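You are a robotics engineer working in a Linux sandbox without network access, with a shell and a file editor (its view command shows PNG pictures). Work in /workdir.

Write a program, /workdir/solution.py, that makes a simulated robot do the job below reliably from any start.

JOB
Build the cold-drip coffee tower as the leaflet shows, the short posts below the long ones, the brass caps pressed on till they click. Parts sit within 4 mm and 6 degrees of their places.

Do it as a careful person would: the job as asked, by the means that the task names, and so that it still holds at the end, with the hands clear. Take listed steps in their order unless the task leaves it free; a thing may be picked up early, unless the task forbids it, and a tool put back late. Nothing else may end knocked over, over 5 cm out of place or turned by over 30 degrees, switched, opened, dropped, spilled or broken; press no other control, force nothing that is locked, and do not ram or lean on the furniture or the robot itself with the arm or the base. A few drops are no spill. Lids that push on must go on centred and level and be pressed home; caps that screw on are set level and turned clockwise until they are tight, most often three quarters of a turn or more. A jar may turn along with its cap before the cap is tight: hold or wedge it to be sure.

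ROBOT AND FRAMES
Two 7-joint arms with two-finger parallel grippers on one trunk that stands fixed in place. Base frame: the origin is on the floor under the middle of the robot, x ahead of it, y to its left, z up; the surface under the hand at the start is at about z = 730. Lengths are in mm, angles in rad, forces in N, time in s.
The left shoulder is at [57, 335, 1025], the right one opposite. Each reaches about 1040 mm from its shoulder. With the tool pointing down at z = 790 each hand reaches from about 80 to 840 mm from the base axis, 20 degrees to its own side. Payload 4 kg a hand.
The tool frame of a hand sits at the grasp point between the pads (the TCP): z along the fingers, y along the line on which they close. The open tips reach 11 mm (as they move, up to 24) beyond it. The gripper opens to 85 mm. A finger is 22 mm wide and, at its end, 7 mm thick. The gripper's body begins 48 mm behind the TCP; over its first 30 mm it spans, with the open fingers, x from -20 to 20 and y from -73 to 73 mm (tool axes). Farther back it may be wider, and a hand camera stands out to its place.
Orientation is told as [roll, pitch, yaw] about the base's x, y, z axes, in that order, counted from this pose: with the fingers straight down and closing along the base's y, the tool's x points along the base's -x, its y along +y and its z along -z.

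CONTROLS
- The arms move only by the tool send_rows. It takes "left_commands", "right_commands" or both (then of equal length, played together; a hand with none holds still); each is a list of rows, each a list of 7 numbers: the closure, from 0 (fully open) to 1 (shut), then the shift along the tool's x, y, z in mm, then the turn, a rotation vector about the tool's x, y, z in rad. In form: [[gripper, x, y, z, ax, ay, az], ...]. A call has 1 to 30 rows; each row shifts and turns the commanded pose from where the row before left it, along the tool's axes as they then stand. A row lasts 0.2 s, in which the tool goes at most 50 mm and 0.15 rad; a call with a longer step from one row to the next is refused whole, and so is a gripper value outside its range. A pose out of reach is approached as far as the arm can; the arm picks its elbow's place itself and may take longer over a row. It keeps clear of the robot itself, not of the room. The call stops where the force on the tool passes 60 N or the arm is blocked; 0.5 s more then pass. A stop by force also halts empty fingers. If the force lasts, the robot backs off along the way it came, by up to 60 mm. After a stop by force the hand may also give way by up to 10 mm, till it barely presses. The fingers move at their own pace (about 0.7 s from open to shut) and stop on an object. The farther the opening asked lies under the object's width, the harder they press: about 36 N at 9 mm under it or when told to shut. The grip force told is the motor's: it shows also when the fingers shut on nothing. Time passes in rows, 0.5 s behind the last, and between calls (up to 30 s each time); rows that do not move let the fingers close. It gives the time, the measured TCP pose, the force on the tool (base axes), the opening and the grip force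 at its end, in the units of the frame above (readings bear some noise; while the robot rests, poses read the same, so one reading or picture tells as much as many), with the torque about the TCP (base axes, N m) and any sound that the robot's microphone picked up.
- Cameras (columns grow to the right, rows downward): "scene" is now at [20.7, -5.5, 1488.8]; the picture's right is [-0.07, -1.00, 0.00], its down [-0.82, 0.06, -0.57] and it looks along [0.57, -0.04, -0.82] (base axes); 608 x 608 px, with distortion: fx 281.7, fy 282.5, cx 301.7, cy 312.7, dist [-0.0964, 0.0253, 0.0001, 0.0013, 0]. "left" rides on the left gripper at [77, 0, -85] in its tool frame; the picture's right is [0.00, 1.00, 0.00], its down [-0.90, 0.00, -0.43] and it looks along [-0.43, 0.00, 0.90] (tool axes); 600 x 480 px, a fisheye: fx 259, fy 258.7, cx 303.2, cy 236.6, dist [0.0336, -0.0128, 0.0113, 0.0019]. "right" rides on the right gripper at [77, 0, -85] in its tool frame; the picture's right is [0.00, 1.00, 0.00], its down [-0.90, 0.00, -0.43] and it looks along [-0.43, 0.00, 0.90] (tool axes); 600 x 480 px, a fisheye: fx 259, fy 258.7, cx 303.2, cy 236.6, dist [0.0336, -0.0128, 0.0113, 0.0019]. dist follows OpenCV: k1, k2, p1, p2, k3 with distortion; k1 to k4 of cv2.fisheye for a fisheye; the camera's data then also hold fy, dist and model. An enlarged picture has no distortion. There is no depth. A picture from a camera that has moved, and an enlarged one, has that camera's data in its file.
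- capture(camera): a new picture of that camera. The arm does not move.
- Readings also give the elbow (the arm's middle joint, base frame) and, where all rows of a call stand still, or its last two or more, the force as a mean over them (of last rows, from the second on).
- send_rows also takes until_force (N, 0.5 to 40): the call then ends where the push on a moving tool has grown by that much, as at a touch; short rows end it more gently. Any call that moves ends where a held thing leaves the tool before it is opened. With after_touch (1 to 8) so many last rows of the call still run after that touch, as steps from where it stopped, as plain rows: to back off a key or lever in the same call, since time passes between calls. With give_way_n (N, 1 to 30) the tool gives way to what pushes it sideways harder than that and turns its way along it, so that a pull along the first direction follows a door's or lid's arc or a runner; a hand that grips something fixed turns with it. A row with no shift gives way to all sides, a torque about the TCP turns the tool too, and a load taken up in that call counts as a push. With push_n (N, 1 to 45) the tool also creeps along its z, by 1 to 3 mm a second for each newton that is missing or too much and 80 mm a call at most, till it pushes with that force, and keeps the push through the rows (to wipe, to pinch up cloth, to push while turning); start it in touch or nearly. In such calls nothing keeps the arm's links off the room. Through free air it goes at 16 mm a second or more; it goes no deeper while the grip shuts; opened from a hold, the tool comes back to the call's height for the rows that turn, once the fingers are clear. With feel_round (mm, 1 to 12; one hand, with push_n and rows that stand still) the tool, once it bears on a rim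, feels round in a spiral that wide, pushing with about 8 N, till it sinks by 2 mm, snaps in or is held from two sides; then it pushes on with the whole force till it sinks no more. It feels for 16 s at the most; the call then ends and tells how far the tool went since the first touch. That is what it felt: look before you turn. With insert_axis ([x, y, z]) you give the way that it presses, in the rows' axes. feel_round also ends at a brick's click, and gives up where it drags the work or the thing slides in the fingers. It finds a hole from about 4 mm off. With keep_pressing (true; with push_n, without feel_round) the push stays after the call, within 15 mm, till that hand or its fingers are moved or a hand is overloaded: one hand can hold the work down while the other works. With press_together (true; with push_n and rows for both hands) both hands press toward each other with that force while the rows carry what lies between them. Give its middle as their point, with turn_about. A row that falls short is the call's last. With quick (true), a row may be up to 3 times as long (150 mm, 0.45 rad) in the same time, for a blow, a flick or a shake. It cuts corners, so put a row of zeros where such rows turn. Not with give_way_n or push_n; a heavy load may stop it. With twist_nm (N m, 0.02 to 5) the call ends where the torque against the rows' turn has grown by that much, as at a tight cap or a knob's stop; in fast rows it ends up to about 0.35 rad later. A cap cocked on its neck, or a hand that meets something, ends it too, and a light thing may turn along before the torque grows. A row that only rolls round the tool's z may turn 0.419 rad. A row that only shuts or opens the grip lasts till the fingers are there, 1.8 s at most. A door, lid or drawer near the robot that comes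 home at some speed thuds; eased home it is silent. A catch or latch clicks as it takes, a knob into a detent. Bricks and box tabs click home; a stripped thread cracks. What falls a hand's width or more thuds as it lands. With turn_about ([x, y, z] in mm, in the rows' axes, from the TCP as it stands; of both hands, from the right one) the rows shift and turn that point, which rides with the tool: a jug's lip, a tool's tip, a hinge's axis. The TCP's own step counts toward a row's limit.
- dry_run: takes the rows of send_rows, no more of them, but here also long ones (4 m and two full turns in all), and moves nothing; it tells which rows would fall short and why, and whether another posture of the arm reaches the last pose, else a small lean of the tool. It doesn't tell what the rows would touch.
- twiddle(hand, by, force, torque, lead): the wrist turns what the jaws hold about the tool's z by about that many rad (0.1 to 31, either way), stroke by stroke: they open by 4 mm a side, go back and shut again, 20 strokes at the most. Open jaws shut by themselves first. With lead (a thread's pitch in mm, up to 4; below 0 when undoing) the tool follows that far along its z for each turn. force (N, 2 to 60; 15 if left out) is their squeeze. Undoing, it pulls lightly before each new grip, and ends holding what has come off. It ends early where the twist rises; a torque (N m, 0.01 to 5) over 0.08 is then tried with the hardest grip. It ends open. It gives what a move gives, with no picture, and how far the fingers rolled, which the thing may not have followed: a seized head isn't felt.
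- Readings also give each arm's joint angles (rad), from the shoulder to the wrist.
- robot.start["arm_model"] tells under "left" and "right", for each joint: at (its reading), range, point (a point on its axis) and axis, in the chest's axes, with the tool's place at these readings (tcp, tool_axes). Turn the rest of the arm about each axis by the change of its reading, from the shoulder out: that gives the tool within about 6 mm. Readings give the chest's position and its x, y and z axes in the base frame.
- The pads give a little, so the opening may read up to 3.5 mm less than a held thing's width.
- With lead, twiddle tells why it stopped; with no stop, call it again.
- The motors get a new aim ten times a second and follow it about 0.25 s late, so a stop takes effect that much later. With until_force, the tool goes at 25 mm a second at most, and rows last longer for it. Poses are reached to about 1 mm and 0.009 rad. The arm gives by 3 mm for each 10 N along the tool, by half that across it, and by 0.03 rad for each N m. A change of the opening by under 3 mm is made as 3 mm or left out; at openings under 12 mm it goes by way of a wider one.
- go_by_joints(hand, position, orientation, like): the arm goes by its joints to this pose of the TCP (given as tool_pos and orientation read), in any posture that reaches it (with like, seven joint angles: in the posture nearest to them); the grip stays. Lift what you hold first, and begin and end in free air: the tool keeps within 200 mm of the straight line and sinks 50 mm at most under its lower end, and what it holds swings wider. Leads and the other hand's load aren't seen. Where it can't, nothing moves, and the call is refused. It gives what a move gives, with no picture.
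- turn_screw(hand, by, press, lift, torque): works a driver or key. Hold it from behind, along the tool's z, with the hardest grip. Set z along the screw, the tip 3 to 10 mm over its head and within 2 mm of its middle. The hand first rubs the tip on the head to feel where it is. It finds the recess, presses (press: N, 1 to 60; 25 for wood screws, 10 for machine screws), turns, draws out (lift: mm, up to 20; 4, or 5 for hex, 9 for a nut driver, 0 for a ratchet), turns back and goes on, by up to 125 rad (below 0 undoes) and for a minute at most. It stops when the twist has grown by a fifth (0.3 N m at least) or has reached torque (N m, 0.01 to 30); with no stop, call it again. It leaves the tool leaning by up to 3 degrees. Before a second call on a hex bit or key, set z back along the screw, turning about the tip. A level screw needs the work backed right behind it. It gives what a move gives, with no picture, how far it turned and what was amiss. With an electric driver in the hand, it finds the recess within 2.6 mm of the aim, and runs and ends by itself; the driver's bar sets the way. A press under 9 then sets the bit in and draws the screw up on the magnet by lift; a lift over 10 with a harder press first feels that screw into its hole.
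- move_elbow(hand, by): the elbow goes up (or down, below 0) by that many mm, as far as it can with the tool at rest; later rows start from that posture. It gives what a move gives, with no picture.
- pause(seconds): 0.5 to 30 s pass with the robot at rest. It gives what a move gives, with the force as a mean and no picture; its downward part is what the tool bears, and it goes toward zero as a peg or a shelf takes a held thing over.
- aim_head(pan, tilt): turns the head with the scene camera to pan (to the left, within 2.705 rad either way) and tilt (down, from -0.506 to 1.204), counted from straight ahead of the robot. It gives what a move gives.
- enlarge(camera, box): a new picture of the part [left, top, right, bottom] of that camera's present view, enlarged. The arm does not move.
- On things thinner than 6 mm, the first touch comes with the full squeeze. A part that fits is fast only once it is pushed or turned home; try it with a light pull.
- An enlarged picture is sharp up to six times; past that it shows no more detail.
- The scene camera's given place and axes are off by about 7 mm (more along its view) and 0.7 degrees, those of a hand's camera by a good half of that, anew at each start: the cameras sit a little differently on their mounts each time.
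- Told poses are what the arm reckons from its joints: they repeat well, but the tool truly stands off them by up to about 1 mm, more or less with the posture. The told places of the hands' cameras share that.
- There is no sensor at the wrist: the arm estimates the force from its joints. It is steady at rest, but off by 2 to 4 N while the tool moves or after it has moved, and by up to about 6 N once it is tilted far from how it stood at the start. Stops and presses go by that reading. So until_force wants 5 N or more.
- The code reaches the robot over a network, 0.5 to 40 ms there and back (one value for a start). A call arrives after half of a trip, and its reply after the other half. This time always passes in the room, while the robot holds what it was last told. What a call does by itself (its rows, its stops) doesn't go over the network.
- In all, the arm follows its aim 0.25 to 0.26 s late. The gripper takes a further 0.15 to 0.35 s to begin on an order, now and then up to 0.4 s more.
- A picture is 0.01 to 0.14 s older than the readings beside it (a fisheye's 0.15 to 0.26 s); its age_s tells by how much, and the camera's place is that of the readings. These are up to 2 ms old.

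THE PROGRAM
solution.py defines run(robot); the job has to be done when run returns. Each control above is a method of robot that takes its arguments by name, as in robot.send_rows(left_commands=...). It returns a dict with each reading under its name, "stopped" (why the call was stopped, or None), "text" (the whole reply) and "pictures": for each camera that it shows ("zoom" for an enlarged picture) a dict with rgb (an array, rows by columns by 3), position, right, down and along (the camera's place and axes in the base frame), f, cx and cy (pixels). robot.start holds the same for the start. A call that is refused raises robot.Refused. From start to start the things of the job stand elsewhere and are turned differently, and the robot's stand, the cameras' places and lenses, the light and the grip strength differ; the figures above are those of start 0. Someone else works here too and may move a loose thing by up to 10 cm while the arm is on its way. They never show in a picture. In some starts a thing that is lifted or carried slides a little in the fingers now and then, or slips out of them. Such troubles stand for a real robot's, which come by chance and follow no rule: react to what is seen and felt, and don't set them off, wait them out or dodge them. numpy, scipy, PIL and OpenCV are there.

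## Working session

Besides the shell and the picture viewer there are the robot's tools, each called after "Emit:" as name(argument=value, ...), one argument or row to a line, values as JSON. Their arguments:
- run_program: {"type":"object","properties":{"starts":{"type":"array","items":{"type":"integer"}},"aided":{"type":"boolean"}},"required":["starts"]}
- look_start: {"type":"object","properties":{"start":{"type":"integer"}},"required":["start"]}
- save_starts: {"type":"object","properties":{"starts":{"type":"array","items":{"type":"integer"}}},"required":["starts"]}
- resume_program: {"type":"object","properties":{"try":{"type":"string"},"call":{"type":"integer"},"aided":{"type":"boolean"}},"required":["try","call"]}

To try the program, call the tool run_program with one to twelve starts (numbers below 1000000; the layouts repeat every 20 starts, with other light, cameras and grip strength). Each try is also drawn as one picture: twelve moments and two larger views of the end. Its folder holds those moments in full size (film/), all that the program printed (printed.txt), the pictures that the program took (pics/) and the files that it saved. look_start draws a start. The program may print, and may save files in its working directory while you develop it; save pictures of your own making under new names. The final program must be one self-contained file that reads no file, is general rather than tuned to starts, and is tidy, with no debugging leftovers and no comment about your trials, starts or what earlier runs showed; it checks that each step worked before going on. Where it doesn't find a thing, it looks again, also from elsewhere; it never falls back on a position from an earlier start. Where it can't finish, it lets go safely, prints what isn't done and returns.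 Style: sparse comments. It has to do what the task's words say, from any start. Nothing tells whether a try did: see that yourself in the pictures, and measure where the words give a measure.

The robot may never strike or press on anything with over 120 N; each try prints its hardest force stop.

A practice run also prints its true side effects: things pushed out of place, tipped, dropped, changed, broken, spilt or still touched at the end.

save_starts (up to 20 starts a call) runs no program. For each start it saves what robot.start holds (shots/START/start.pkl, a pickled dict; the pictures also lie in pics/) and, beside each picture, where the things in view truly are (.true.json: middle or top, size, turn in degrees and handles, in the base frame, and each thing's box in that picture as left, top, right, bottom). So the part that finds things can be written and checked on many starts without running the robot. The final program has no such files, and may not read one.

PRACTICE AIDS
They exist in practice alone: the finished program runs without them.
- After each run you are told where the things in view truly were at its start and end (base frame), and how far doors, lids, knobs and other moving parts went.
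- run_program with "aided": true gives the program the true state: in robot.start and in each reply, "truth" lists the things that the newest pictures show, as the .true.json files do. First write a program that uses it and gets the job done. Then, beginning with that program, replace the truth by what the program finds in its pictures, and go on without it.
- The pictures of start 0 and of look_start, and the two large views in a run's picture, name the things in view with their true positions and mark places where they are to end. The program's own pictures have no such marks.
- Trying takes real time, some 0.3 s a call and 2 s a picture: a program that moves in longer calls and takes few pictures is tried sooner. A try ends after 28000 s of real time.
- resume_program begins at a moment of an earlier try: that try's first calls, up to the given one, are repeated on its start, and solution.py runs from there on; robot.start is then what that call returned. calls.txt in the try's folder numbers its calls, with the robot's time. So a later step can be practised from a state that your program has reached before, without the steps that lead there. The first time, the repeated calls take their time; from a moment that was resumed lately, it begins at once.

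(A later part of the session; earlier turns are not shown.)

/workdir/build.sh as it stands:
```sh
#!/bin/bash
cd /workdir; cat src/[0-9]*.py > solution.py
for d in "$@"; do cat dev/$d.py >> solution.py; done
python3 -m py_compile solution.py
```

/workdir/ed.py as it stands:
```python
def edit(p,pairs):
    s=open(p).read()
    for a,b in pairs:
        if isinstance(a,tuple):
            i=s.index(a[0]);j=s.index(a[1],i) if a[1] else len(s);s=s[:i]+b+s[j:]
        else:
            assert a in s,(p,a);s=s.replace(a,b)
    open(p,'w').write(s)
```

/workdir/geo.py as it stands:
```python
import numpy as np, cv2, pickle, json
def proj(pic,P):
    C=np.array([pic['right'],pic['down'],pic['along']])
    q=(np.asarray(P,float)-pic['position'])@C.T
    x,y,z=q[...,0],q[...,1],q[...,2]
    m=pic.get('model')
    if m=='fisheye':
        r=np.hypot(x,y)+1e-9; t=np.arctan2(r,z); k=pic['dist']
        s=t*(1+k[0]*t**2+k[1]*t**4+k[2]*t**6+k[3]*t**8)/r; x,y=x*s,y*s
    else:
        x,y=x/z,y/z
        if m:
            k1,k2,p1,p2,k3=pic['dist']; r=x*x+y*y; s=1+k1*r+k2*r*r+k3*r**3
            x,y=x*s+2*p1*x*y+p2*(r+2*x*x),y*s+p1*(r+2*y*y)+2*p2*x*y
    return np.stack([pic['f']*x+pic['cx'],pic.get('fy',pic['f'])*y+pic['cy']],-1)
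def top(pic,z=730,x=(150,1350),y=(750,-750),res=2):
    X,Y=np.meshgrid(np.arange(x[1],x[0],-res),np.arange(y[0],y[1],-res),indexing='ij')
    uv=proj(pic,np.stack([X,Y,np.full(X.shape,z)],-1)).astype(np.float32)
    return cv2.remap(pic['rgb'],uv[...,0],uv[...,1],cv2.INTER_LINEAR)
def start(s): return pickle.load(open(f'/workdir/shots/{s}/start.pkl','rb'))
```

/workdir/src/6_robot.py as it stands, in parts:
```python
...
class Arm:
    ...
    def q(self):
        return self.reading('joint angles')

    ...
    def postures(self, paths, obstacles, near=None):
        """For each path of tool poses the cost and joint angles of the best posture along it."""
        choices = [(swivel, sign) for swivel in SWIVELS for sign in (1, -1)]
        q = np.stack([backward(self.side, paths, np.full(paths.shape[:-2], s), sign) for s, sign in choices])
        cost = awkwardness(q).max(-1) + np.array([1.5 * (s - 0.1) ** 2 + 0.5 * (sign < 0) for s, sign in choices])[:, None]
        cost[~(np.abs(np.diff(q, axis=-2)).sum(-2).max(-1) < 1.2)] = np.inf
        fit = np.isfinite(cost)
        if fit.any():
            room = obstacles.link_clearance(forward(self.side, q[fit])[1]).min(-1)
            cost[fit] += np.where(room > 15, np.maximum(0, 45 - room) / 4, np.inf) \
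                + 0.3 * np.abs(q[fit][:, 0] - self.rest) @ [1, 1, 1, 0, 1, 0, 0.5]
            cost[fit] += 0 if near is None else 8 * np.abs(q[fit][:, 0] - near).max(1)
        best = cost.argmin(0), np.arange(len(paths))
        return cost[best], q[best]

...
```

```bash
cd /workdir; cat dev/trace.py; ls dev runs; df -h /workdir | tail -1; nproc
```

```text
# ================= development harness
import pickle, sys, traceback, os
np.set_printoptions(precision=1, suppress=True, linewidth=200)
cv2.setNumThreads(1)
SPENT = {}; T0 = time.time()
LOG = open('log.txt', 'w'); N = [0]; WORLD = []; TRUTH = [[]]; B = [None]; QUIET = [0]
def say(*a): _print(*a, file=LOG, flush=True)
_print = print
def print(*a): _print(*a); say('!!', 'call', N[0], *a)
def watch(truth):
    things = truth['things'] if isinstance(truth, dict) else truth
    TRUTH[0] = things
    held = [a for a in B[0].arms if a.load] if B[0] else []
    for o in things:
        c = np.array(o['centre'], float)
        if any(a.load.shape.name == o['name'] and np.linalg.norm(a.tool[:3, 3] - c) < 110 for a in held): continue
        d = [np.linalg.norm(c - w) for n, w in WORLD if n == o['name']]
        if not d or min(d) > 3:
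            WORLD.append((o['name'], c))
            if d and N[0] > 15: say('    TRUE new place #%d' % N[0], o['name'], c, 'tilt', o.get('tilt'), 'from nearest %.0f' % min(d))
def true_error(shape, frame):
    m = Part(shape, frame).middle; os_ = [o for o in TRUTH[0] if o['name'] == shape.name]
    if not os_: return ''
    o = min(os_, key=lambda o: np.linalg.norm(m - o['centre']))
    return 'ERR %s tilt %s/%.0f' % (m - o['centre'], o.get('tilt'), np.degrees(np.arccos(np.clip(frame[2, 2], -1, 1))))
_call = Link.call
def call(self, control, **k):
    t0 = time.time(); r = _call(self, control, **k); N[0] += 1; SPENT[control] = SPENT.get(control, 0) + np.array([1, time.time() - t0])
    if r.get('truth') and control in ('capture', 'enlarge'):
        try: watch(r['truth'])
        except Exception as e: say('watch failed', e, str(r['truth'])[:300])
    extra = [l for l in r['text'].split('\n') if 'heard' in l]
    if control in ('send_rows', 'go_by_joints'):
        h = k.get('hand') or ('left' if 'left_commands' in k else 'right')
        rows = k.get(h + '_commands'); opts = {a: b for a, b in k.items() if a not in ('hand', 'position', 'orientation', 'like', 'insert_axis') and 'commands' not in a}
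        say('  #%d t%.0f' % (N[0], r['clock']), h[0], ('rows%d %s %s' % (len(rows), np.sum(rows, 0)[1:4].round(1), list(opts.values()) or '')) if rows else 'joints',
            'at', np.array(r[h + '_tool_pos']), 'F', np.array(r[h + '_ft_force']).round(), 'gap', r[h + '_finger_gap'], 'g%.0f' % r[h + '_grasp_force'], ('STOP ' + r['stopped'].split('): ')[-1][:70]) if r['stopped'] else '', extra or '')
    elif extra: say('  #%d' % N[0], control, extra)
    return r
Link.call = call
def keep(v, room, **more):
    v.n = N[0]; p = dict(v.picture); p['rgb'] = cv2.imencode('.jpg', np.uint8(p['rgb']), [cv2.IMWRITE_JPEG_QUALITY, 90])[1]
    with open('views.pkl', 'ab') as f:
        pickle.dump(dict(n=N[0], pic=p, balls=np.float32(v.balls), parts=[(q.shape.name, q.frame) for q in room.standing()], truth=TRUTH[0], **more), f)
    return v
_look = Arm.look
def look(self, *a, **k):
    v = _look(self, *a, **k)
    return keep(v, self.room, arm=self.name, fix=self.fix, tool=v.tool, gap=self.gap, load=self.load and self.load.shape.name, hold=self.hold)
Arm.look = look
_scene_view = Surveyor.scene_view
def scene_view(self):
    v = keep(_scene_view(self), self.room, arm='scene', fix=self.scene_fix, tool=None, gap=0, load=None, hold=None); say('  SCENE', v.n); return v
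Surveyor.scene_view = scene_view
_take_stock = Room.take_stock
def take_stock(self, view):
    before = [(p.frame, p.lost) for p in self.parts]; t = time.time(); _take_stock(self, view)
    say('  STOCK %.0fs' % (time.time() - t), [p.shape.name + (' LOST' if p.lost else ' %s%s' % (p.middle.round(), ' lying' * int(is_lying(p.frame))))
                                            for p, (f, l) in zip(self.parts, before) if p.lost or (p.frame is not f and (f is not None or N[0] > 60))])
Room.take_stock = take_stock
def note(view, shape, frame, f, fit, tag='fit'):
    say('    ' + tag, getattr(view, 'n', 0), shape.name, f[:3, 3], 'moved', f[:3, 3] - frame[:3, 3], 'rot', np.degrees(frame[:3, :3] @ rotation_between(frame, f)), fit if isinstance(fit, str) else '%.2f' % fit, true_error(shape, f))
    with open('fits.pkl', 'ab') as g: pickle.dump(([getattr(view, 'n', 0)], shape.name, frame, f, fit), g)
FITS = []
_rate = rate
def rate(*a):
    r = _rate(*a); FITS.append(r[1]); return r
_refine = refine
def refine(shape, frame, view, *a, **k):
    f, fit = _refine(shape, frame, view, *a, **k)
    if not QUIET[0]: note(view, shape, frame, f, fit)
    return f, fit
def quiet(fn):
    def g(part, view, *a, **k):
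        QUIET[0] += 1; f, fit = fn(part, view, *a, **k); QUIET[0] -= 1
        if not QUIET[0]: note(view, part.shape, part.frame, f, fit, fn.__name__)
        return f, fit
    return g
settle, locate = quiet(settle), quiet(locate)
_check_hold = Builder.check_hold
def check_hold(self, arm, view):
    before = view.tool @ arm.hold; QUIET[0] += 1; FITS.clear(); r = _check_hold(arm, view); QUIET[0] -= 1
    note(view, arm.load.shape, before, view.tool @ arm.hold, ' '.join('%.2f' % f for f in FITS), 'SLID' if r else 'hold'); return r
Builder.check_hold = check_hold
_set_down = Builder.set_down
def set_down(self, arm, seat):
    p = arm.load; _set_down(self, arm, seat); say('  SEATED', p.shape.name, 'left %.1f' % ((arm.tool @ arm.hold)[2, 3] - p.frame[2, 3]), 'off nominal', (p.frame - seat.frame)[:2, 3])
Builder.set_down = set_down
_calibrate = calibrate
def calibrate(*a):
    r = _calibrate(*a); say('CAL', r[0][:3], np.degrees(r[0][3:]), 'err %.2f' % r[2], len(a[0]), [(p.shape.name, f[:2, 3], round(float(np.degrees(yaw_of(f))), 1)) for p, f in r[1].items()]); return r
_plan_move = plan_move
def plan_move(arms, part, *a, **k):
    t = time.time(); p = _plan_move(arms, part, *a, **k); T = part.frame @ p.on_part
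    say('PLAN', part.shape.name, part.frame[:3, 3].round(), p.arm.name, 'cost %.1f w%d lean %d head %d' % (p.cost, p.grip.width, round(np.degrees(np.arccos(-p.on_part[2, 2]))), np.degrees(np.arctan2(T[1, 2], T[0, 2]))), '%.0fs' % (time.time() - t))
    return p
SHAPES = {s.name: s for s in (BASE, SHELF, SHORT_POST, LONG_POST, CARAFE, CYLINDER, FLASK, FILTER, VALVE, STOPPER, CAP)}
def save(b, name):
    class P(pickle.Pickler):
        def persistent_id(s, o):
            if isinstance(o, Shape): return ('shape', o.name)
            if o is b.link: return ('link', 0)
            if isinstance(o, View) or (isinstance(o, dict) and 'rgb' in o): return ('none', 0)
            if isinstance(o, type) and globals().get(o.__name__) is o and o.__module__ == Part.__module__: return ('class', o.__name__)
    with open('state_%s.pkl' % name, 'wb') as f: P(f).dump((N[0], b))
    say('STATE', name, 'call', N[0], 'real %.0f' % (time.time() - T0))
def load(robot, path):
    link = Link.__new__(Link); link.robot = robot; link.now = dict(robot.start); link.heard = []
    link.cameras = pickle.load(open(os.path.dirname(path) + '/cameras.pkl', 'rb'))
    class U(pickle.Unpickler):
        def persistent_load(s, i): return {'shape': lambda: SHAPES[i[1]], 'link': lambda: link, 'none': lambda: None, 'class': lambda: globals()[i[1]]}[i[0]]()
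    N[0], b = U(open(path, 'rb')).load()
    return b
_do_step = Builder.do_step
def do_step(self, number, attempt):
    save(self, '%d%s' % (number, '_%d' % attempt if attempt else '')); return _do_step(self, number, attempt)
Builder.do_step = do_step
def resumed(robot): return None
_run, _Builder = run, Builder
def run(robot):
    b = resumed(robot)
    if b:
        b.get_ready = lambda attempt: b.__dict__.pop('get_ready')
    b = B[0] = b or _Builder(robot)
    pickle.dump({k: dict(p, rgb=np.zeros_like(p['rgb'][..., :3]) + 9) for k, p in b.link.cameras.items()}, open('cameras.pkl', 'wb'))
    _Builder.__new__ = staticmethod(lambda c, *a: b if a else object.__new__(c)); _Builder.__init__ = lambda s, r: None
    try: _run(robot)
    except Exception: traceback.print_exc(file=sys.stdout); traceback.print_exc(file=LOG)
    say('END real %.0f' % (time.time() - T0), 'clock', b.link.now.get('clock'), {k: v.round().tolist() for k, v in SPENT.items()})
dev:
cal.py
steps.py
survey.py
top.py
trace.py

runs:
001_start0
003_start0
004_start0
005_start0
006_start0
007_start0
007_start1
007_start2
007_start3
007_start4
007_start5
007_start6
007_start7
007_start8
007_start9
008_start0
009_start0
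010_start0
011_start0
012_start0
013_start0
014_start21
014_start22
014_start24
014_start35
/dev/vda        252G  2.3G   79G   3% /
2
```

```bash
cd /workdir; ./build.sh trace && echo ok
```

```text
ok
```

Emit:
run_program(
  starts=[23,25,26,27],
  aided=true,
)

```text
start 23: the program ran to its end; ended at 485 s after 325 calls; force stops 0; side effects: none; picture: runs/015_start23/film.png
truly, at the start (base frame, mm): tower base middle [596.0, 20.0, 749.0], turned -86.0 degrees; glass carafe middle [439.0, -105.0, 773.0], turned 111.0 degrees; short post middle [424.0, 305.0, 808.0], turned -82.0 degrees; short post middle [433.0, 245.0, 808.0], turned -82.0 degrees; short post middle [442.0, 186.0, 808.0], turned -82.0 degrees; round shelf middle [668.0, 264.0, 736.0], turned -80.0 degrees; long post middle [484.0, 314.0, 828.0], turned -82.0 degrees; long post middle [492.0, 254.0, 828.0], turned -82.0 degrees; long post middle [501.0, 195.0, 828.0], turned -82.0 degrees; round shelf middle [620.0, -205.0, 736.0], turned -115.0 degrees; glass cylinder middle [451.0, -224.0, 775.0], turned -74.0 degrees; coffee filter middle [464.0, -303.0, 772.0], turned -4.0 degrees; drip valve middle [516.0, -391.0, 754.0], turned 86.0 degrees; water flask middle [683.0, -371.0, 811.0], turned -89.0 degrees; flask stopper middle [439.0, -404.0, 745.0], turned -57.0 degrees; brass cap middle [427.0, 59.0, 739.0], turned 174.0 degrees
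truly, at the end (base frame, mm): tower base middle [596.0, 20.0, 749.0], turned -86.0 degrees; glass carafe middle [448.0, -33.0, 773.0], turned 109.0 degrees; short post middle [424.0, 305.0, 808.0], turned -82.0 degrees; short post middle [433.0, 245.0, 808.0], turned -82.0 degrees; short post middle [442.0, 186.0, 808.0], turned -82.0 degrees; round shelf middle [668.0, 264.0, 736.0], turned -80.0 degrees; long post middle [484.0, 314.0, 828.0], turned -82.0 degrees; long post middle [492.0, 254.0, 828.0], turned -82.0 degrees; long post middle [501.0, 195.0, 828.0], turned -82.0 degrees; round shelf middle [620.0, -205.0, 736.0], turned -115.0 degrees; glass cylinder middle [451.0, -224.0, 775.0], turned -74.0 degrees; coffee filter middle [464.0, -303.0, 772.0], turned -4.0 degrees; drip valve middle [516.0, -391.0, 754.0], turned 86.0 degrees; water flask middle [683.0, -371.0, 811.0], turned -89.0 degrees; flask stopper middle [439.0, -404.0, 745.0], turned -57.0 degrees; brass cap middle [427.0, 59.0, 739.0], turned 174.0 degrees
Trouble: the glass carafe does not sit in the fingers as it should.
Trouble: the glass carafe is not where it was.
Trouble: the glass carafe does not sit in the fingers as it should.
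Trouble: the glass carafe does not sit in the fingers as it should.
Trouble: the glass carafe does not sit in the fingers as it should.
Trouble: the glass carafe does not sit in the fingers as it should.
Trouble: the glass carafe does not sit in the fingers as it should.
Trouble: the glass carafe does not sit in the fingers as it should.
Stopped: 8 attempts at a step failed. Not in place: glass carafe, short post, short post, short post, round shelf, glass cylinder, coffee filter, long post, long post, long post, round shelf, brass cap, brass cap, brass cap, drip valve, water flask, flask stopper

start 25: the program ran to its end; ended at 792 s after 496 calls; force stops 0; side effects: none; picture: runs/015_start25/film.png
truly, at the start (base frame, mm): tower base middle [534.0, 0.0, 749.0], turned -91.0 degrees; glass carafe middle [353.0, -15.0, 773.0], turned 173.0 degrees; short post middle [323.0, 240.0, 808.0], turned -86.0 degrees; short post middle [327.0, 180.0, 808.0], turned -86.0 degrees; short post middle [331.0, 120.0, 808.0], turned -86.0 degrees; round shelf middle [547.0, 225.0, 736.0], turned -85.0 degrees; long post middle [383.0, 244.0, 828.0], turned -86.0 degrees; long post middle [387.0, 184.0, 828.0], turned -86.0 degrees; long post middle [391.0, 124.0, 828.0], turned -86.0 degrees; round shelf middle [675.0, -198.0, 736.0], turned 6.0 degrees; glass cylinder middle [427.0, -209.0, 775.0], turned 141.0 degrees; coffee filter middle [333.0, -289.0, 772.0], turned 125.0 degrees; drip valve middle [453.0, -414.0, 760.0], turned -82.0 degrees; water flask middle [526.0, -405.0, 811.0], turned -82.0 degrees; flask stopper middle [341.0, -109.0, 745.0], turned -92.0 degrees; brass cap middle [372.0, 324.0, 739.0], turned 155.0 degrees
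truly, at the end (base frame, mm): tower base middle [534.0, 0.0, 749.0], turned -91.0 degrees; glass carafe middle [535.0, 0.0, 793.0], turned 158.0 degrees; short post middle [525.0, -281.0, 794.0], turned 164.0 degrees; short post middle [327.0, 177.0, 808.0], turned -70.0 degrees; short post middle [332.0, 117.0, 808.0], turned -95.0 degrees; round shelf middle [547.0, 225.0, 736.0], turned -85.0 degrees; long post middle [382.0, 242.0, 828.0], turned -85.0 degrees; long post middle [387.0, 182.0, 828.0], turned -85.0 degrees; long post middle [392.0, 122.0, 828.0], turned -85.0 degrees; round shelf middle [675.0, -198.0, 736.0], turned 6.0 degrees; glass cylinder middle [427.0, -209.0, 775.0], turned 141.0 degrees; coffee filter middle [333.0, -289.0, 772.0], turned 125.0 degrees; drip valve middle [453.0, -414.0, 760.0], turned -82.0 degrees; water flask middle [526.0, -405.0, 811.0], turned -82.0 degrees; flask stopper middle [341.0, -109.0, 745.0], turned -92.0 degrees; brass cap middle [372.0, 324.0, 739.0], turned 155.0 degrees
Trouble: the glass carafe is not where it was.
Trouble: the glass carafe does not sit in the fingers as it should.
Trouble: the glass carafe does not sit in the fingers as it should.
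Trouble: the short post does not sit in the fingers as it should.
Trouble: the short post does not sit in the fingers as it should.
Trouble: the short post does not sit in the fingers as it should.
Trouble: the short post does not sit in the fingers as it should.
Trouble: the short post does not sit in the fingers as it should.
Trouble: the short post does not sit in the fingers as it should.
Trouble: the short post does not sit in the fingers as it should.
Trouble: the short post does not sit in the fingers as it should.
Stopped: 8 attempts at a step failed. Not in place: short post, short post, short post, round shelf, glass cylinder, coffee filter, long post, long post, long post, round shelf, brass cap, brass cap, brass cap, drip valve, water flask, flask stopper

start 26: the program ran to its end; ended at 578 s after 326 calls; force stops 0; side effects: none; picture: runs/015_start26/film.png
truly, at the start (base frame, mm): tower base middle [606.0, -2.0, 749.0], turned 1.0 degrees; glass carafe middle [637.0, -188.0, 773.0], turned 165.0 degrees; short post middle [530.0, 266.0, 808.0], turned -87.0 degrees; short post middle [533.0, 206.0, 808.0], turned -87.0 degrees; short post middle [537.0, 146.0, 808.0], turned -87.0 degrees; round shelf middle [741.0, 251.0, 736.0], turned -81.0 degrees; long post middle [590.0, 269.0, 828.0], turned -87.0 degrees; long post middle [593.0, 209.0, 828.0], turned -87.0 degrees; long post middle [597.0, 150.0, 828.0], turned -87.0 degrees; round shelf middle [887.0, -154.0, 736.0], turned 148.0 degrees; glass cylinder middle [545.0, -150.0, 775.0], turned -91.0 degrees; coffee filter middle [651.0, -284.0, 772.0], turned 129.0 degrees; drip valve middle [617.0, -401.0, 754.0], turned 118.0 degrees; water flask middle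 [858.0, -338.0, 811.0], turned -90.0 degrees; flask stopper middle [517.0, -395.0, 745.0], turned 86.0 degrees; brass cap middle [541.0, 332.0, 739.0], turned 19.0 degrees
truly, at the end (base frame, mm): tower base middle [606.0, -2.0, 749.0], turned 1.0 degrees; glass carafe middle [535.0, -265.0, 773.0], turned -103.0 degrees; short post middle [530.0, 266.0, 808.0], turned -87.0 degrees; short post middle [533.0, 206.0, 808.0], turned -87.0 degrees; short post middle [537.0, 146.0, 808.0], turned -87.0 degrees; round shelf middle [741.0, 251.0, 736.0], turned -81.0 degrees; long post middle [590.0, 269.0, 828.0], turned -87.0 degrees; long post middle [593.0, 209.0, 828.0], turned -87.0 degrees; long post middle [597.0, 150.0, 828.0], turned -87.0 degrees; round shelf middle [887.0, -154.0, 736.0], turned 148.0 degrees; glass cylinder middle [545.0, -150.0, 775.0], turned -91.0 degrees; coffee filter middle [651.0, -284.0, 772.0], turned 129.0 degrees; drip valve middle [617.0, -401.0, 754.0], turned 118.0 degrees; water flask middle [858.0, -338.0, 811.0], turned -90.0 degrees; flask stopper middle [517.0, -395.0, 745.0], turned 86.0 degrees; brass cap middle [541.0, 332.0, 739.0], turned 19.0 degrees
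Trouble: the glass carafe does not sit in the fingers as it should.
Trouble: the glass carafe does not sit in the fingers as it should.
Trouble: the glass carafe does not sit in the fingers as it should.
Trouble: the glass carafe does not sit in the fingers as it should.
Trouble: the glass carafe does not sit in the fingers as it should.
Trouble: the glass carafe does not sit in the fingers as it should.
Trouble: the glass carafe does not sit in the fingers as it should.
Trouble: the glass carafe does not sit in the fingers as it should.
Stopped: 8 attempts at a step failed. Not in place: glass carafe, short post, short post, short post, round shelf, glass cylinder, coffee filter, long post, long post, long post, round shelf, brass cap, brass cap, brass cap, drip valve, water flask, flask stopper

start 27: the program ran to its end; ended at 472 s after 318 calls; force stops 0; side effects: none; picture: runs/015_start27/film.png
truly, at the start (base frame, mm): tower base middle [590.0, 5.0, 749.0], turned -90.0 degrees; glass carafe middle [432.0, -24.0, 773.0], turned 113.0 degrees; short post middle [454.0, 295.0, 808.0], turned -91.0 degrees; short post middle [454.0, 235.0, 808.0], turned -91.0 degrees; short post middle [453.0, 175.0, 808.0], turned -91.0 degrees; round shelf middle [679.0, 274.0, 736.0], turned 2.0 degrees; long post middle [514.0, 294.0, 828.0], turned -91.0 degrees; long post middle [514.0, 234.0, 828.0], turned -91.0 degrees; long post middle [513.0, 174.0, 828.0], turned -91.0 degrees; round shelf middle [711.0, -228.0, 736.0], turned 21.0 degrees; glass cylinder middle [440.0, -243.0, 775.0], turned -162.0 degrees; coffee filter middle [453.0, -123.0, 772.0], turned 61.0 degrees; drip valve middle [598.0, -403.0, 760.0], turned -88.0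 degrees; water flask middle [672.0, -400.0, 811.0], turned -88.0 degrees; flask stopper middle [524.0, -238.0, 745.0], turned -60.0 degrees; brass cap middle [641.0, 149.0, 739.0], turned 89.0 degrees
truly, at the end (base frame, mm): tower base middle [590.0, 5.0, 749.0], turned -90.0 degrees; glass carafe middle [428.0, -54.0, 773.0], turned 47.0 degrees; short post middle [454.0, 295.0, 808.0], turned -91.0 degrees; short post middle [454.0, 235.0, 808.0], turned -91.0 degrees; short post middle [453.0, 175.0, 808.0], turned -91.0 degrees; round shelf middle [679.0, 274.0, 736.0], turned 2.0 degrees; long post middle [514.0, 294.0, 828.0], turned -91.0 degrees; long post middle [514.0, 234.0, 828.0], turned -91.0 degrees; long post middle [513.0, 174.0, 828.0], turned -91.0 degrees; round shelf middle [711.0, -228.0, 736.0], turned 21.0 degrees; glass cylinder middle [440.0, -243.0, 775.0], turned -162.0 degrees; coffee filter middle [453.0, -123.0, 772.0], turned 61.0 degrees; drip valve middle [598.0, -403.0, 760.0], turned -88.0 degrees; water flask middle [672.0, -400.0, 811.0], turned -88.0 degrees; flask stopper middle [524.0, -238.0, 745.0], turned -60.0 degrees; brass cap middle [641.0, 149.0, 739.0], turned 89.0 degrees
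Trouble: the glass carafe does not sit in the fingers as it should.
Trouble: the glass carafe does not sit in the fingers as it should.
Trouble: the glass carafe does not sit in the fingers as it should.
Trouble: the glass carafe is not where it was.
Trouble: the glass carafe does not sit in the fingers as it should.
Trouble: the glass carafe does not sit in the fingers as it should.
Trouble: the glass carafe does not sit in the fingers as it should.
Trouble: the glass carafe does not sit in the fingers as it should.
Stopped: 8 attempts at a step failed. Not in place: glass carafe, short post, short post, short post, round shelf, glass cylinder, coffee filter, long post, long post, long post, round shelf, brass cap, brass cap, brass cap, drip valve, water flask, flask stopper
```

```bash
cd /workdir; awk '/^STATE 0 /,/^STATE 0_1/' runs/015_start26/log.txt | cut -c1-230
```

```text
STATE 0 call 51 real 232
PLAN glass carafe [ 637. -189.  730.] right cost 6.0 w47 lean 30 head 59 1s
  #52 t116 r joints at [ 613.8 -228.5  889.1] F [-0.  1.  0.] gap 85.3 g0  
  #53 t117 r rows1 [0. 0. 0.]  at [ 613.8 -228.6  889.1] F [-0.  1.  0.] gap 61.1 g0  
    locate 54 glass carafe [ 635.6 -187.8  730. ] moved [-1.3  0.8  0. ] rot [0. 0. 0.] 0.79 ERR [-1.4  0.2  0. ] tilt 0/0
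  #55 t119 r rows4 [ 0.  -1.5 55. ]  at [ 626.6 -203.4  841.4] F [ 0. -3.  1.] gap 61.1 g0  
    settle 56 glass carafe [ 635.1 -188.2  730. ] moved [-0.5 -0.3  0. ] rot [0. 0. 0.] 0.71 ERR [-1.9 -0.2  0. ] tilt 0/0
  #57 t122 r rows5 [-0.5 -0.3 24.7] [8] at [ 631.6 -192.8  819.9] F [-2. -4.  1.] gap 61.1 g0  
  #58 t123 r rows1 [0. 0. 0.]  at [ 631.9 -193.   820.2] F [-1. -4.  1.] gap 46.0 g44  
    settle 59 glass carafe [ 633.7 -187.8  730. ] moved [-1.4  0.3  0. ] rot [-0.1 -0.1  0. ] 0.69 ERR [-1.4  0.3  0. ] tilt 0/0
  #60 t126 r rows8 [ 30.   0. -52.]  at [ 631.2 -193.5  879.7] F [-2. -2. -0.] gap 46.0 g43  
    hold 61 glass carafe [ 633.1 -188.2  789. ] moved [0. 0. 0.] rot [ 0. -0.  0.] 0.71 0.70 0.71 0.71 ERR [-1.9 -0.1 -1. ] tilt 0/0
!! call 61 Trouble: the glass carafe does not sit in the fingers as it should.
STATE 0_1 call 61 real 266
```

```bash
cd /workdir; grep -n -A6 "def line_up" old/src2/9_building.py | head -20; grep -n "argmin\|argmax" src/*.py | cut -c1-170; cat t5.py | head -50
```

```text
131:    def line_up(self, arm, seat):
132-        """Holds the part just over its seat, and gives the pose that it is to reach."""
133-        part = arm.load
134-        for _ in range(4):
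135-            cost, q, spins = placing(arm, part, arm.grip, arm.hold, seat)
136-            k = (cost + 0.5 * np.abs(q - arm.q).max(1)).argsort()[0]
137-            if not np.isfinite(cost[k]):
src/4_shapes.py:236:    k, rows = worth.argmax(1) + 1, np.arange(len(pixels))
src/5_finding.py:35:    return np.float32(PLAN[labels == 1 + stats[1:, cv2.CC_STAT_AREA].argmax()][:, :2])
src/5_finding.py:143:            points, tangents = outline(shape, frames[tint.argmax()], self.view, spacing=10)
src/5_finding.py:153:            found.append((scores.max(), shifted(rest, places[scores.argmax()])))
src/5_finding.py:173:            found.append((total.max() / len(slots), self.table @ pose(self.grid.reshape(-1, 3)[total.argmax()], turn(2, yaw))))
src/5_finding.py:182:        return frames[np.convolve(np.tile(fit, 3), np.ones(7), 'same')[len(fit):2 * len(fit)].argmax()]
src/6_robot.py:86:        best = cost.argmin(0), np.arange(len(paths))
src/7_planning.py:143:    best = [np.where(side * spots[:, 1] > 0, worth, -999).argmax() for side in (1, -1)]
src/7_planning.py:184:    return (tools[cost.argmin()], q[cost.argmin(), 0]) if cost.min() < np.inf else (over, posture)
src/8_surveying.py:42:            arm.travel(q[usable.argmax(), 0])
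src/9_building.py:144:            k = (cost + 0.5 * np.abs(q - arm.q).max(1)).argmin()
"""planner test on true layouts; caps tried in both directions"""
from viz import *
import time,sys,solution as S
from geo import start
cv2.setNumThreads(1)
class Rb:
    def __init__(s,k): s.start=start(k)
def setup(s):
    b=Builder(Rb(s));R=b.room;lg=f'runs/007_start{s}/log.pkl'
    R.furnish(View(pickle.load(open(lg,'rb'))[0] if s<10 else b.link.cameras['scene'],np.zeros(6)))
    for t in truth(s):
        p=next(p for p in R.parts if p.shape is t.shape and p.lost);R.put(p,t.frame)
    b.post_places=POST_PLACES[np.argsort(-carry(R.base.frame,POST_PLACES)[:,0])]
    return b
if __name__=='__main__':
  for s in map(int,sys.argv[1:]):
    b=setup(s);R=b.room;out=[]
    for n,st in enumerate(STEPS):
        seat=b.seat_for(n);c=[p for p in R.parts if p.shape is st.shape and not p.built];ok=[p for p in c if not p.lost]
        p=b.choose(st.shape,0) if ok else c[0]
        for flip in ((0,np.pi) if st.shape is CAP else (0,)) if ok else ():
            p.frame=p.turned(flip);f0=p.frame;txt=''
            try:
                for _ in range(3):
                    pl=plan_move(b.arms,p,seat,0);txt+='%s%.0f/%d'%(pl.arm.name[0],pl.cost,round(np.degrees(np.arccos(-pl.on_part[2,2]))))
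                    if pl.seat is seat: break
                    p.frame=pl.seat.frame;txt+='>'
            except Trouble as e: txt+='NONE'
            out.append(st.shape.name.split()[-1][:4]+':'+txt);p.frame=f0
        p.frame,p.built,p.lost=seat.frame,True,False;b.built[n]=p
    print(s,' '.join(out),flush=True)
```

```bash
cd /workdir; python3 - <<'E'
from ed import edit
edit('src/6_robot.py',[("        return cost[best], q[best]","        return cost[best], np.nan_to_num(q[best])")])
E
for s in 23 25 26 27; do echo == $s; grep -E "^!!|END|CAL|SLID|TRUE new|SEATED|STOCK|STOP" runs/015_start$s/log.txt | grep -v "STOCK .s \[\]" | cut -c1-210; done
```

```text
== 23
CAL [-0.8  3.9  8.2] [-0.4  0.3 -0.3] err 0.14 11 [('tower base', array([594.7,  20.7]), 4.3), ('round shelf', array([ 618.7, -204.1]), 95.0), ('round shelf', array([667.3, 265. ]), 9.7)]
CAL [-3.5  7.1  6.5] [ 0.3 -0.  -0. ] err 0.45 3 [('tower base', array([594.7,  20.7]), 4.3), ('round shelf', array([ 618.7, -204.1]), 95.0), ('round shelf', array([667.3, 265. ]), 9.7)]
CAL [-1.3  0.6  4.6] [ 0.1 -0.1 -0.3] err 0.11 12 [('tower base', array([595.6,  18.9]), 4.3), ('round shelf', array([ 620. , -206.5]), 95.0), ('round shelf', array([667.6, 262.8]), 9.7)]
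!! call 66 Trouble: the glass carafe does not sit in the fingers as it should.
  #74 t147 r rows12 [-22.2   0.   38. ] [12] at [ 438.3 -111.   819.9] F [-2. -1.  2.] gap 47.3 g36 STOP the force on the tool changed by as much as was asked; the commanded p 
  SEATED glass carafe left 0.1 off nominal [0. 0.]
    TRUE new place #99 glass carafe [448. -29. 773.] tilt 0 from nearest 77
!! call 101 Trouble: the glass carafe is not where it was.
  STOCK 1s ['glass carafe [446. -29. 773.]']
!! call 123 Trouble: the glass carafe does not sit in the fingers as it should.
  #131 t218 r rows12 [-22.2  -0.1  38. ] [12] at [447.4 -35.9 821.9] F [-1. -1. -1.] gap 46.1 g35 STOP the force on the tool changed by as much as was asked; the commanded p 
  SEATED glass carafe left 2.6 off nominal [0. 0.]
    TRUE new place #135 glass carafe [448. -33. 773.] tilt 0 from nearest 4
!! call 161 Trouble: the glass carafe does not sit in the fingers as it should.
  #169 t269 r rows12 [-22.1  -0.1  38.1] [12] at [452.7 -36.4 819.9] F [-1. -1.  0.] gap 47.6 g36 STOP the force on the tool changed by as much as was asked; the commanded p 
  SEATED glass carafe left 0.1 off nominal [0. 0.]
!! call 200 Trouble: the glass carafe does not sit in the fingers as it should.
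  #208 t329 r rows12 [-22.1  -0.3  38.1] [12] at [443.5 -34.  820. ] F [ 0. -1.  2.] gap 46.4 g37 STOP the force on the tool changed by as much as was asked; the commanded p 
  SEATED glass carafe left -0.4 off nominal [0. 0.]
!! call 238 Trouble: the glass carafe does not sit in the fingers as it should.
  #246 t386 r rows12 [-22.   -0.1  38.1] [12] at [449.4 -40.3 820.2] F [-1. -1.  2.] gap 46.7 g36 STOP the force on the tool changed by as much as was asked; the commanded p 
  SEATED glass carafe left -0.0 off nominal [0. 0.]
!! call 276 Trouble: the glass carafe does not sit in the fingers as it should.
  #284 t433 r rows12 [-14.9   0.1  41.4] [12] at [449.5 -36.6 821.3] F [-1. -1.  1.] gap 46.4 g34 STOP the force on the tool changed by as much as was asked; the commanded p 
  SEATED glass carafe left -0.1 off nominal [0. 0.]
!! call 312 Trouble: the glass carafe does not sit in the fingers as it should.
!! call 312 Stopped: 8 attempts at a step failed. Not in place: glass carafe, short post, short post, short post, round shelf, glass cylinder, coffee filter, long post, long post, long post, round shelf, brass 
  #319 t477 l rows12 [-22.2   0.2  38. ] [12] at [449.8 -26.7 819.9] F [-1. -1.  1.] gap 47.6 g37 STOP the force on the tool changed by as much as was asked; the commanded p 
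  SEATED glass carafe left -0.0 off nominal [0. 0.]
END real 1066 clock 485.0 {'go_by_joints': [74.0, 431.0], 'aim_head': [9.0, 14.0], 'capture': [9.0, 15.0], 'enlarge': [152.0, 201.0], 'send_rows': [74.0, 245.0], 'pause': [7.0, 35.0]}
== 25
  STOCK 13s []
CAL [-5.8  2.1 -9.3] [-0.2  0.2 -0.2] err 0.15 12 [('tower base', array([534.6,  -0.4]), -1.0), ('round shelf', array([ 674.5, -198.3]), 95.4), ('round shelf', array([547.4, 224.9]), 4.6)]
CAL [7.5 3.6 4.8] [0.1 0.8 0.7] err 0.27 3 [('tower base', array([534.6,  -0.4]), -1.0), ('round shelf', array([ 674.5, -198.3]), 95.4), ('round shelf', array([547.4, 224.9]), 4.6)]
CAL [-1.7  2.  -4.4] [-0.1 -0.   0.2] err 0.15 10 [('tower base', array([534.2,  -0.1]), -1.0), ('round shelf', array([ 674.3, -198.2]), 95.4), ('round shelf', array([547.3, 225.2]), 4.6)]
    TRUE new place #62 glass carafe [408. -42. 773.] tilt 0 from nearest 61
!! call 64 Trouble: the glass carafe is not where it was.
  STOCK 1s ['drip valve [ 456. -420.  760.]', 'glass carafe [407. -42. 773.]']
!! call 86 Trouble: the glass carafe does not sit in the fingers as it should.
  #94 t168 r rows12 [-22.3   0.1  37.9] [12] at [413.3 -42.9 820. ] F [0. 0. 1.] gap 46.8 g27 STOP the force on the tool changed by as much as was asked; the commanded p 
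  SEATED glass carafe left 0.4 off nominal [0. 0.]
  STOCK 1s ['drip valve [ 456. -420.  760.]']
!! call 124 Trouble: the glass carafe does not sit in the fingers as it should.
  #132 t220 r rows12 [-22.2   0.2  38. ] [12] at [408.2 -48.4 819.8] F [-0.  0.  0.] gap 47.2 g28 STOP the force on the tool changed by as much as was asked; the commanded p 
  SEATED glass carafe left -0.2 off nominal [0. 0.]
  STOCK 1s ['drip valve [ 456. -420.  760.]']
  #170 t268 r rows4 [-4.8  0.1 13.1] [12] at [534.4  -4.4 840.5] F [ 0. -1.  1.] gap 47.2 g28 STOP the force on the tool changed by as much as was asked; the commanded p 
  SEATED glass carafe left 0.3 off nominal [-0.2  0.1]
    TRUE new place #174 glass carafe [535.   0. 793.] tilt 0 from nearest 135
    SLID 186 short post [331.3 119.7 797.5] moved [-0.1  0.1 -6.3] rot [-0.  0.  0.] 0.31 0.77 0.79 0.79 ERR [-0.4 -0.6 -1.5] tilt 0/0
!! call 186 Trouble: the short post does not sit in the fingers as it should.
  #194 t311 l rows12 [-14.9  -0.4  41.4] [12] at [329.6 117.1 854.7] F [ 2.  1. -0.] gap 19.2 g28 STOP the force on the tool changed by as much as was asked; the commanded p 
  #198 t316 l rows12 [-14.9  -0.4  41.4] [12] at [331.2 117.5 855.1] F [1. 1. 1.] gap 19.2 g28 STOP the force on the tool changed by as much as was asked; the commanded p 
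  #202 t321 l rows12 [-14.9  -0.4  41.4] [12] at [328.3 114.7 854.9] F [-0.  0.  2.] gap 19.2 g28 STOP the force on the tool changed by as much as was asked; the commanded p 
  #206 t327 l rows12 [-14.9  -0.4  41.4] [12] at [328.2 117.9 841.1] F [1. 1. 1.] gap 19.2 g27 STOP the force on the tool changed by as much as was asked; the commanded p 
  SEATED short post left -0.8 off nominal [0. 0.]
  STOCK 1s ['drip valve [ 456. -420.  760.]']
!! call 236 Trouble: the short post does not sit in the fingers as it should.
  #244 t390 l rows12 [-14.9  -0.4  41.4] [12] at [328.3 117.2 835.5] F [ 1. -0.  1.] gap 19.2 g28 STOP the force on the tool changed by as much as was asked; the commanded p 
  SEATED short post left -0.3 off nominal [0. 0.]
  STOCK 1s ['drip valve [ 456. -420.  760.]']
!! call 275 Trouble: the short post does not sit in the fingers as it should.
  #283 t454 l rows12 [-14.9  -0.4  41.4] [12] at [327.8 116.7 836. ] F [ 0. -1.  2.] gap 20.0 g28 STOP the force on the tool changed by as much as was asked; the commanded p 
  SEATED short post left 0.2 off nominal [0. 0.]
  STOCK 1s ['drip valve [ 456. -420.  760.]']
!! call 316 Trouble: the short post does not sit in the fingers as it should.
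  #324 t521 l rows12 [-14.9  -0.4  41.4] [12] at [326.1 175.9 835.2] F [ 2. -0.  2.] gap 20.0 g28 STOP the force on the tool changed by as much as was asked; the commanded p 
  SEATED short post left -0.5 off nominal [0. 0.]
  STOCK 1s ['drip valve [ 456. -420.  760.]']
!! call 356 Trouble: the short post does not sit in the fingers as it should.
  #364 t582 l rows12 [15.4  0.5 41.2] [12] at [326.  173.8 835.8] F [0. 2. 1.] gap 20.0 g28 STOP the force on the tool changed by as much as was asked; the commanded p 
  SEATED short post left -0.0 off nominal [0. 0.]
  STOCK 1s ['drip valve [ 456. -420.  760.]']
!! call 397 Trouble: the short post does not sit in the fingers as it should.
  SEATED short post left 0.4 off nominal [0. 0.]
    TRUE new place #409 short post [332. 117. 808.] tilt 0 from nearest 3
  STOCK 1s ['drip valve [ 456. -420.  760.]']
!! call 439 Trouble: the short post does not sit in the fingers as it should.
  #450 t711 r rows12 [-15.    0.5  41.4] [12] at [ 523.5 -277.7  821.5] F [-1.  0.  2.] gap 20.0 g28 STOP the force on the tool changed by as much as was asked; the commanded p 
  SEATED short post left 0.2 off nominal [0. 0.]
    TRUE new place #454 short post [ 525. -281.  794.] tilt 0 from nearest 443
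  STOCK 1s ['drip valve [ 456. -420.  760.]']
!! call 482 Trouble: the short post does not sit in the fingers as it should.
!! call 482 Stopped: 8 attempts at a step failed. Not in place: short post, short post, short post, round shelf, glass cylinder, coffee filter, long post, long post, long post, round shelf, brass cap, brass cap
  #489 t772 l rows12 [-15.1   0.1  41.3] [12] at [325.1 173.2 836. ] F [2. 1. 2.] gap 19.6 g28 STOP the force on the tool changed by as much as was asked; the commanded p 
  SEATED short post left -0.0 off nominal [0. 0.]
END real 1692 clock 791.8 {'go_by_joints': [132.0, 738.0], 'aim_head': [12.0, 19.0], 'capture': [12.0, 19.0], 'enlarge': [207.0, 266.0], 'send_rows': [123.0, 408.0], 'pause': [10.0, 50.0]}
== 26
  STOCK 13s []
CAL [ 2.6  3.3 -2.3] [ 0.4  0.1 -0.1] err 0.23 12 [('tower base', array([606.1,  -1.5]), 91.4), ('round shelf', array([ 886.9, -153.3]), 118.4), ('round shelf', array([740.5, 250.9]), 9.0)]
CAL [-2.5  2.5  5.3] [ 1.   0.4 -0.2] err 0.55 3 [('tower base', array([606.1,  -1.5]), 91.4), ('round shelf', array([ 886.9, -153.3]), 118.4), ('round shelf', array([740.5, 250.9]), 9.0)]
CAL [-1.  -2.5  2.1] [0.  0.  0.2] err 0.10 10 [('tower base', array([604.8,  -1. ]), 90.9), ('round shelf', array([ 883.9, -154.7]), 118.1), ('round shelf', array([741.6, 250.9]), 9.1)]
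!! call 61 Trouble: the glass carafe does not sit in the fingers as it should.
  SEATED glass carafe left -0.2 off nominal [0. 0.]
    TRUE new place #74 glass carafe [ 539. -264.  773.] tilt 0 from nearest 124
!! call 98 Trouble: the glass carafe does not sit in the fingers as it should.
  #106 t203 r rows12 [-22.1  -0.1  38. ] [12] at [ 533.3 -259.9  820.3] F [ 1.  2. -1.] gap 47.7 g44 STOP the force on the tool changed by as much as was asked; the commanded p 
  SEATED glass carafe left 0.1 off nominal [0. 0.]
!! call 134 Trouble: the glass carafe does not sit in the fingers as it should.
  #142 t261 r rows12 [-22.2  -0.1  38. ] [12] at [ 541.5 -266.5  819.6] F [-2. -2.  4.] gap 46.4 g44 STOP the force on the tool changed by as much as was asked; the commanded p 
  SEATED glass carafe left 0.1 off nominal [0. 0.]
!! call 170 Trouble: the glass carafe does not sit in the fingers as it should.
  #178 t320 r rows12 [-22.2  -0.1  38. ] [12] at [ 534.8 -259.1  819.8] F [ 2.  0. -0.] gap 46.0 g43 STOP the force on the tool changed by as much as was asked; the commanded p 
  SEATED glass carafe left -0.0 off nominal [0. 0.]
!! call 206 Trouble: the glass carafe does not sit in the fingers as it should.
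  SEATED glass carafe left -0.3 off nominal [0. 0.]
    TRUE new place #218 glass carafe [ 536. -265.  773.] tilt 0 from nearest 3
!! call 242 Trouble: the glass carafe does not sit in the fingers as it should.
  #250 t450 r rows12 [-15.1  -0.1  41.3] [12] at [ 533.6 -259.7  820.4] F [1. 2. 1.] gap 47.7 g44 STOP the force on the tool changed by as much as was asked; the commanded p 
  SEATED glass carafe left -0.4 off nominal [0. 0.]
!! call 278 Trouble: the glass carafe does not sit in the fingers as it should.
  #286 t509 r rows12 [-15.2   0.2  41.3] [12] at [ 538.6 -266.1  820.5] F [ 0. -2.  3.] gap 46.0 g42 STOP the force on the tool changed by as much as was asked; the commanded p 
  SEATED glass carafe left 0.1 off nominal [0. 0.]
!! call 314 Trouble: the glass carafe does not sit in the fingers as it should.
!! call 314 Stopped: 8 attempts at a step failed. Not in place: glass carafe, short post, short post, short post, round shelf, glass cylinder, coffee filter, long post, long post, long post, round shelf, brass 
  #321 t565 r rows12 [-14.9  -0.2  41.4] [12] at [ 532.1 -260.8  820.4] F [-0.  1. -1.] gap 46.0 g43 STOP the force on the tool changed by as much as was asked; the commanded p 
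  SEATED glass carafe left -0.1 off nominal [0. 0.]
END real 1215 clock 578.3 {'go_by_joints': [82.0, 554.0], 'aim_head': [9.0, 14.0], 'capture': [9.0, 14.0], 'enlarge': [139.0, 193.0], 'send_rows': [80.0, 267.0], 'pause': [7.0, 39.0]}
== 27
  STOCK 12s []
CAL [-1.6  3.7  6. ] [ 0.2 -0.   0.4] err 0.09 11 [('tower base', array([589.1,   5. ]), 0.0), ('round shelf', array([ 710.2, -227.6]), 110.6), ('round shelf', array([678.1, 274.3]), 92.0)]
CAL [10.4 13.4  3.3] [ 0.3  0.4 -0. ] err 0.46 3 [('tower base', array([589.1,   5. ]), 0.0), ('round shelf', array([ 710.2, -227.6]), 110.6), ('round shelf', array([678.1, 274.3]), 92.0)]
CAL [-0.5  1.8  4.3] [0.  0.1 0.3] err 0.17 10 [('tower base', array([590.9,   5.8]), 0.3), ('round shelf', array([ 713.7, -227.1]), 110.9), ('round shelf', array([678.7, 275.2]), 92.7)]
!! call 64 Trouble: the glass carafe does not sit in the fingers as it should.
  #72 t140 r rows12 [-22.3   0.   37.9] [12] at [432.  -29.5 820.4] F [ 0. -1.  2.] gap 47.2 g48 STOP the force on the tool changed by as much as was asked; the commanded p 
  SEATED glass carafe left 0.1 off nominal [0. 0.]
  STOCK 1s ['drip valve [ 602. -406.  760.]']
!! call 102 Trouble: the glass carafe does not sit in the fingers as it should.
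  #110 t190 r rows12 [-22.3  -0.2  37.9] [12] at [433.3 -30.1 819.5] F [ 0. -1.  1.] gap 47.2 g47 STOP the force on the tool changed by as much as was asked; the commanded p 
  SEATED glass carafe left -0.2 off nominal [0. 0.]
  STOCK 1s ['drip valve [ 602. -406.  760.]']
!! call 140 Trouble: the glass carafe does not sit in the fingers as it should.
  #148 t240 r rows12 [-22.2  -0.1  38. ] [12] at [433.  -28.8 820. ] F [ 1. -0.  2.] gap 47.2 g48 STOP the force on the tool changed by as much as was asked; the commanded p 
  SEATED glass carafe left -0.1 off nominal [0. 0.]
  STOCK 1s ['drip valve [ 602. -406.  760.]']
    TRUE new place #169 glass carafe [427. -54. 773.] tilt 0 from nearest 30
!! call 169 Trouble: the glass carafe is not where it was.
  STOCK 1s ['drip valve [ 602. -406.  760.]', 'glass carafe [425. -56. 773.]']
!! call 192 Trouble: the glass carafe does not sit in the fingers as it should.
  #200 t304 r rows12 [-15.2  -0.2  41.3] [12] at [429.4 -57.7 820.8] F [-1. -0.  1.] gap 46.4 g48 STOP the force on the tool changed by as much as was asked; the commanded p 
  SEATED glass carafe left -0.1 off nominal [0. 0.]
  STOCK 1s ['drip valve [ 602. -406.  760.]']
!! call 230 Trouble: the glass carafe does not sit in the fingers as it should.
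  #238 t361 r rows12 [-15.   -0.3  41.3] [12] at [424.  -51.4 821.2] F [-2. -1.  1.] gap 47.6 g48 STOP the force on the tool changed by as much as was asked; the commanded p 
  SEATED glass carafe left -0.0 off nominal [0. 0.]
  STOCK 1s ['drip valve [ 602. -406.  760.]']
!! call 268 Trouble: the glass carafe does not sit in the fingers as it should.
  #276 t417 r rows12 [-22.1  -0.2  38. ] [12] at [427.5 -58.3 820.4] F [-0.  0.  1.] gap 46.8 g48 STOP the force on the tool changed by as much as was asked; the commanded p 
  SEATED glass carafe left 0.1 off nominal [0. 0.]
  STOCK 1s ['drip valve [ 602. -406.  760.]']
!! call 306 Trouble: the glass carafe does not sit in the fingers as it should.
!! call 306 Stopped: 8 attempts at a step failed. Not in place: glass carafe, short post, short post, short post, round shelf, glass cylinder, coffee filter, long post, long post, long post, round shelf, brass 
  #313 t465 r rows12 [-15.1  -0.2  41.3] [12] at [428.  -57.5 820.9] F [0. 1. 2.] gap 46.4 g47 STOP the force on the tool changed by as much as was asked; the commanded p 
  SEATED glass carafe left -0.3 off nominal [0. 0.]
END real 1054 clock 471.6 {'go_by_joints': [73.0, 422.0], 'aim_head': [9.0, 15.0], 'capture': [9.0, 14.0], 'enlarge': [149.0, 199.0], 'send_rows': [71.0, 238.0], 'pause': [7.0, 36.0]}
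```

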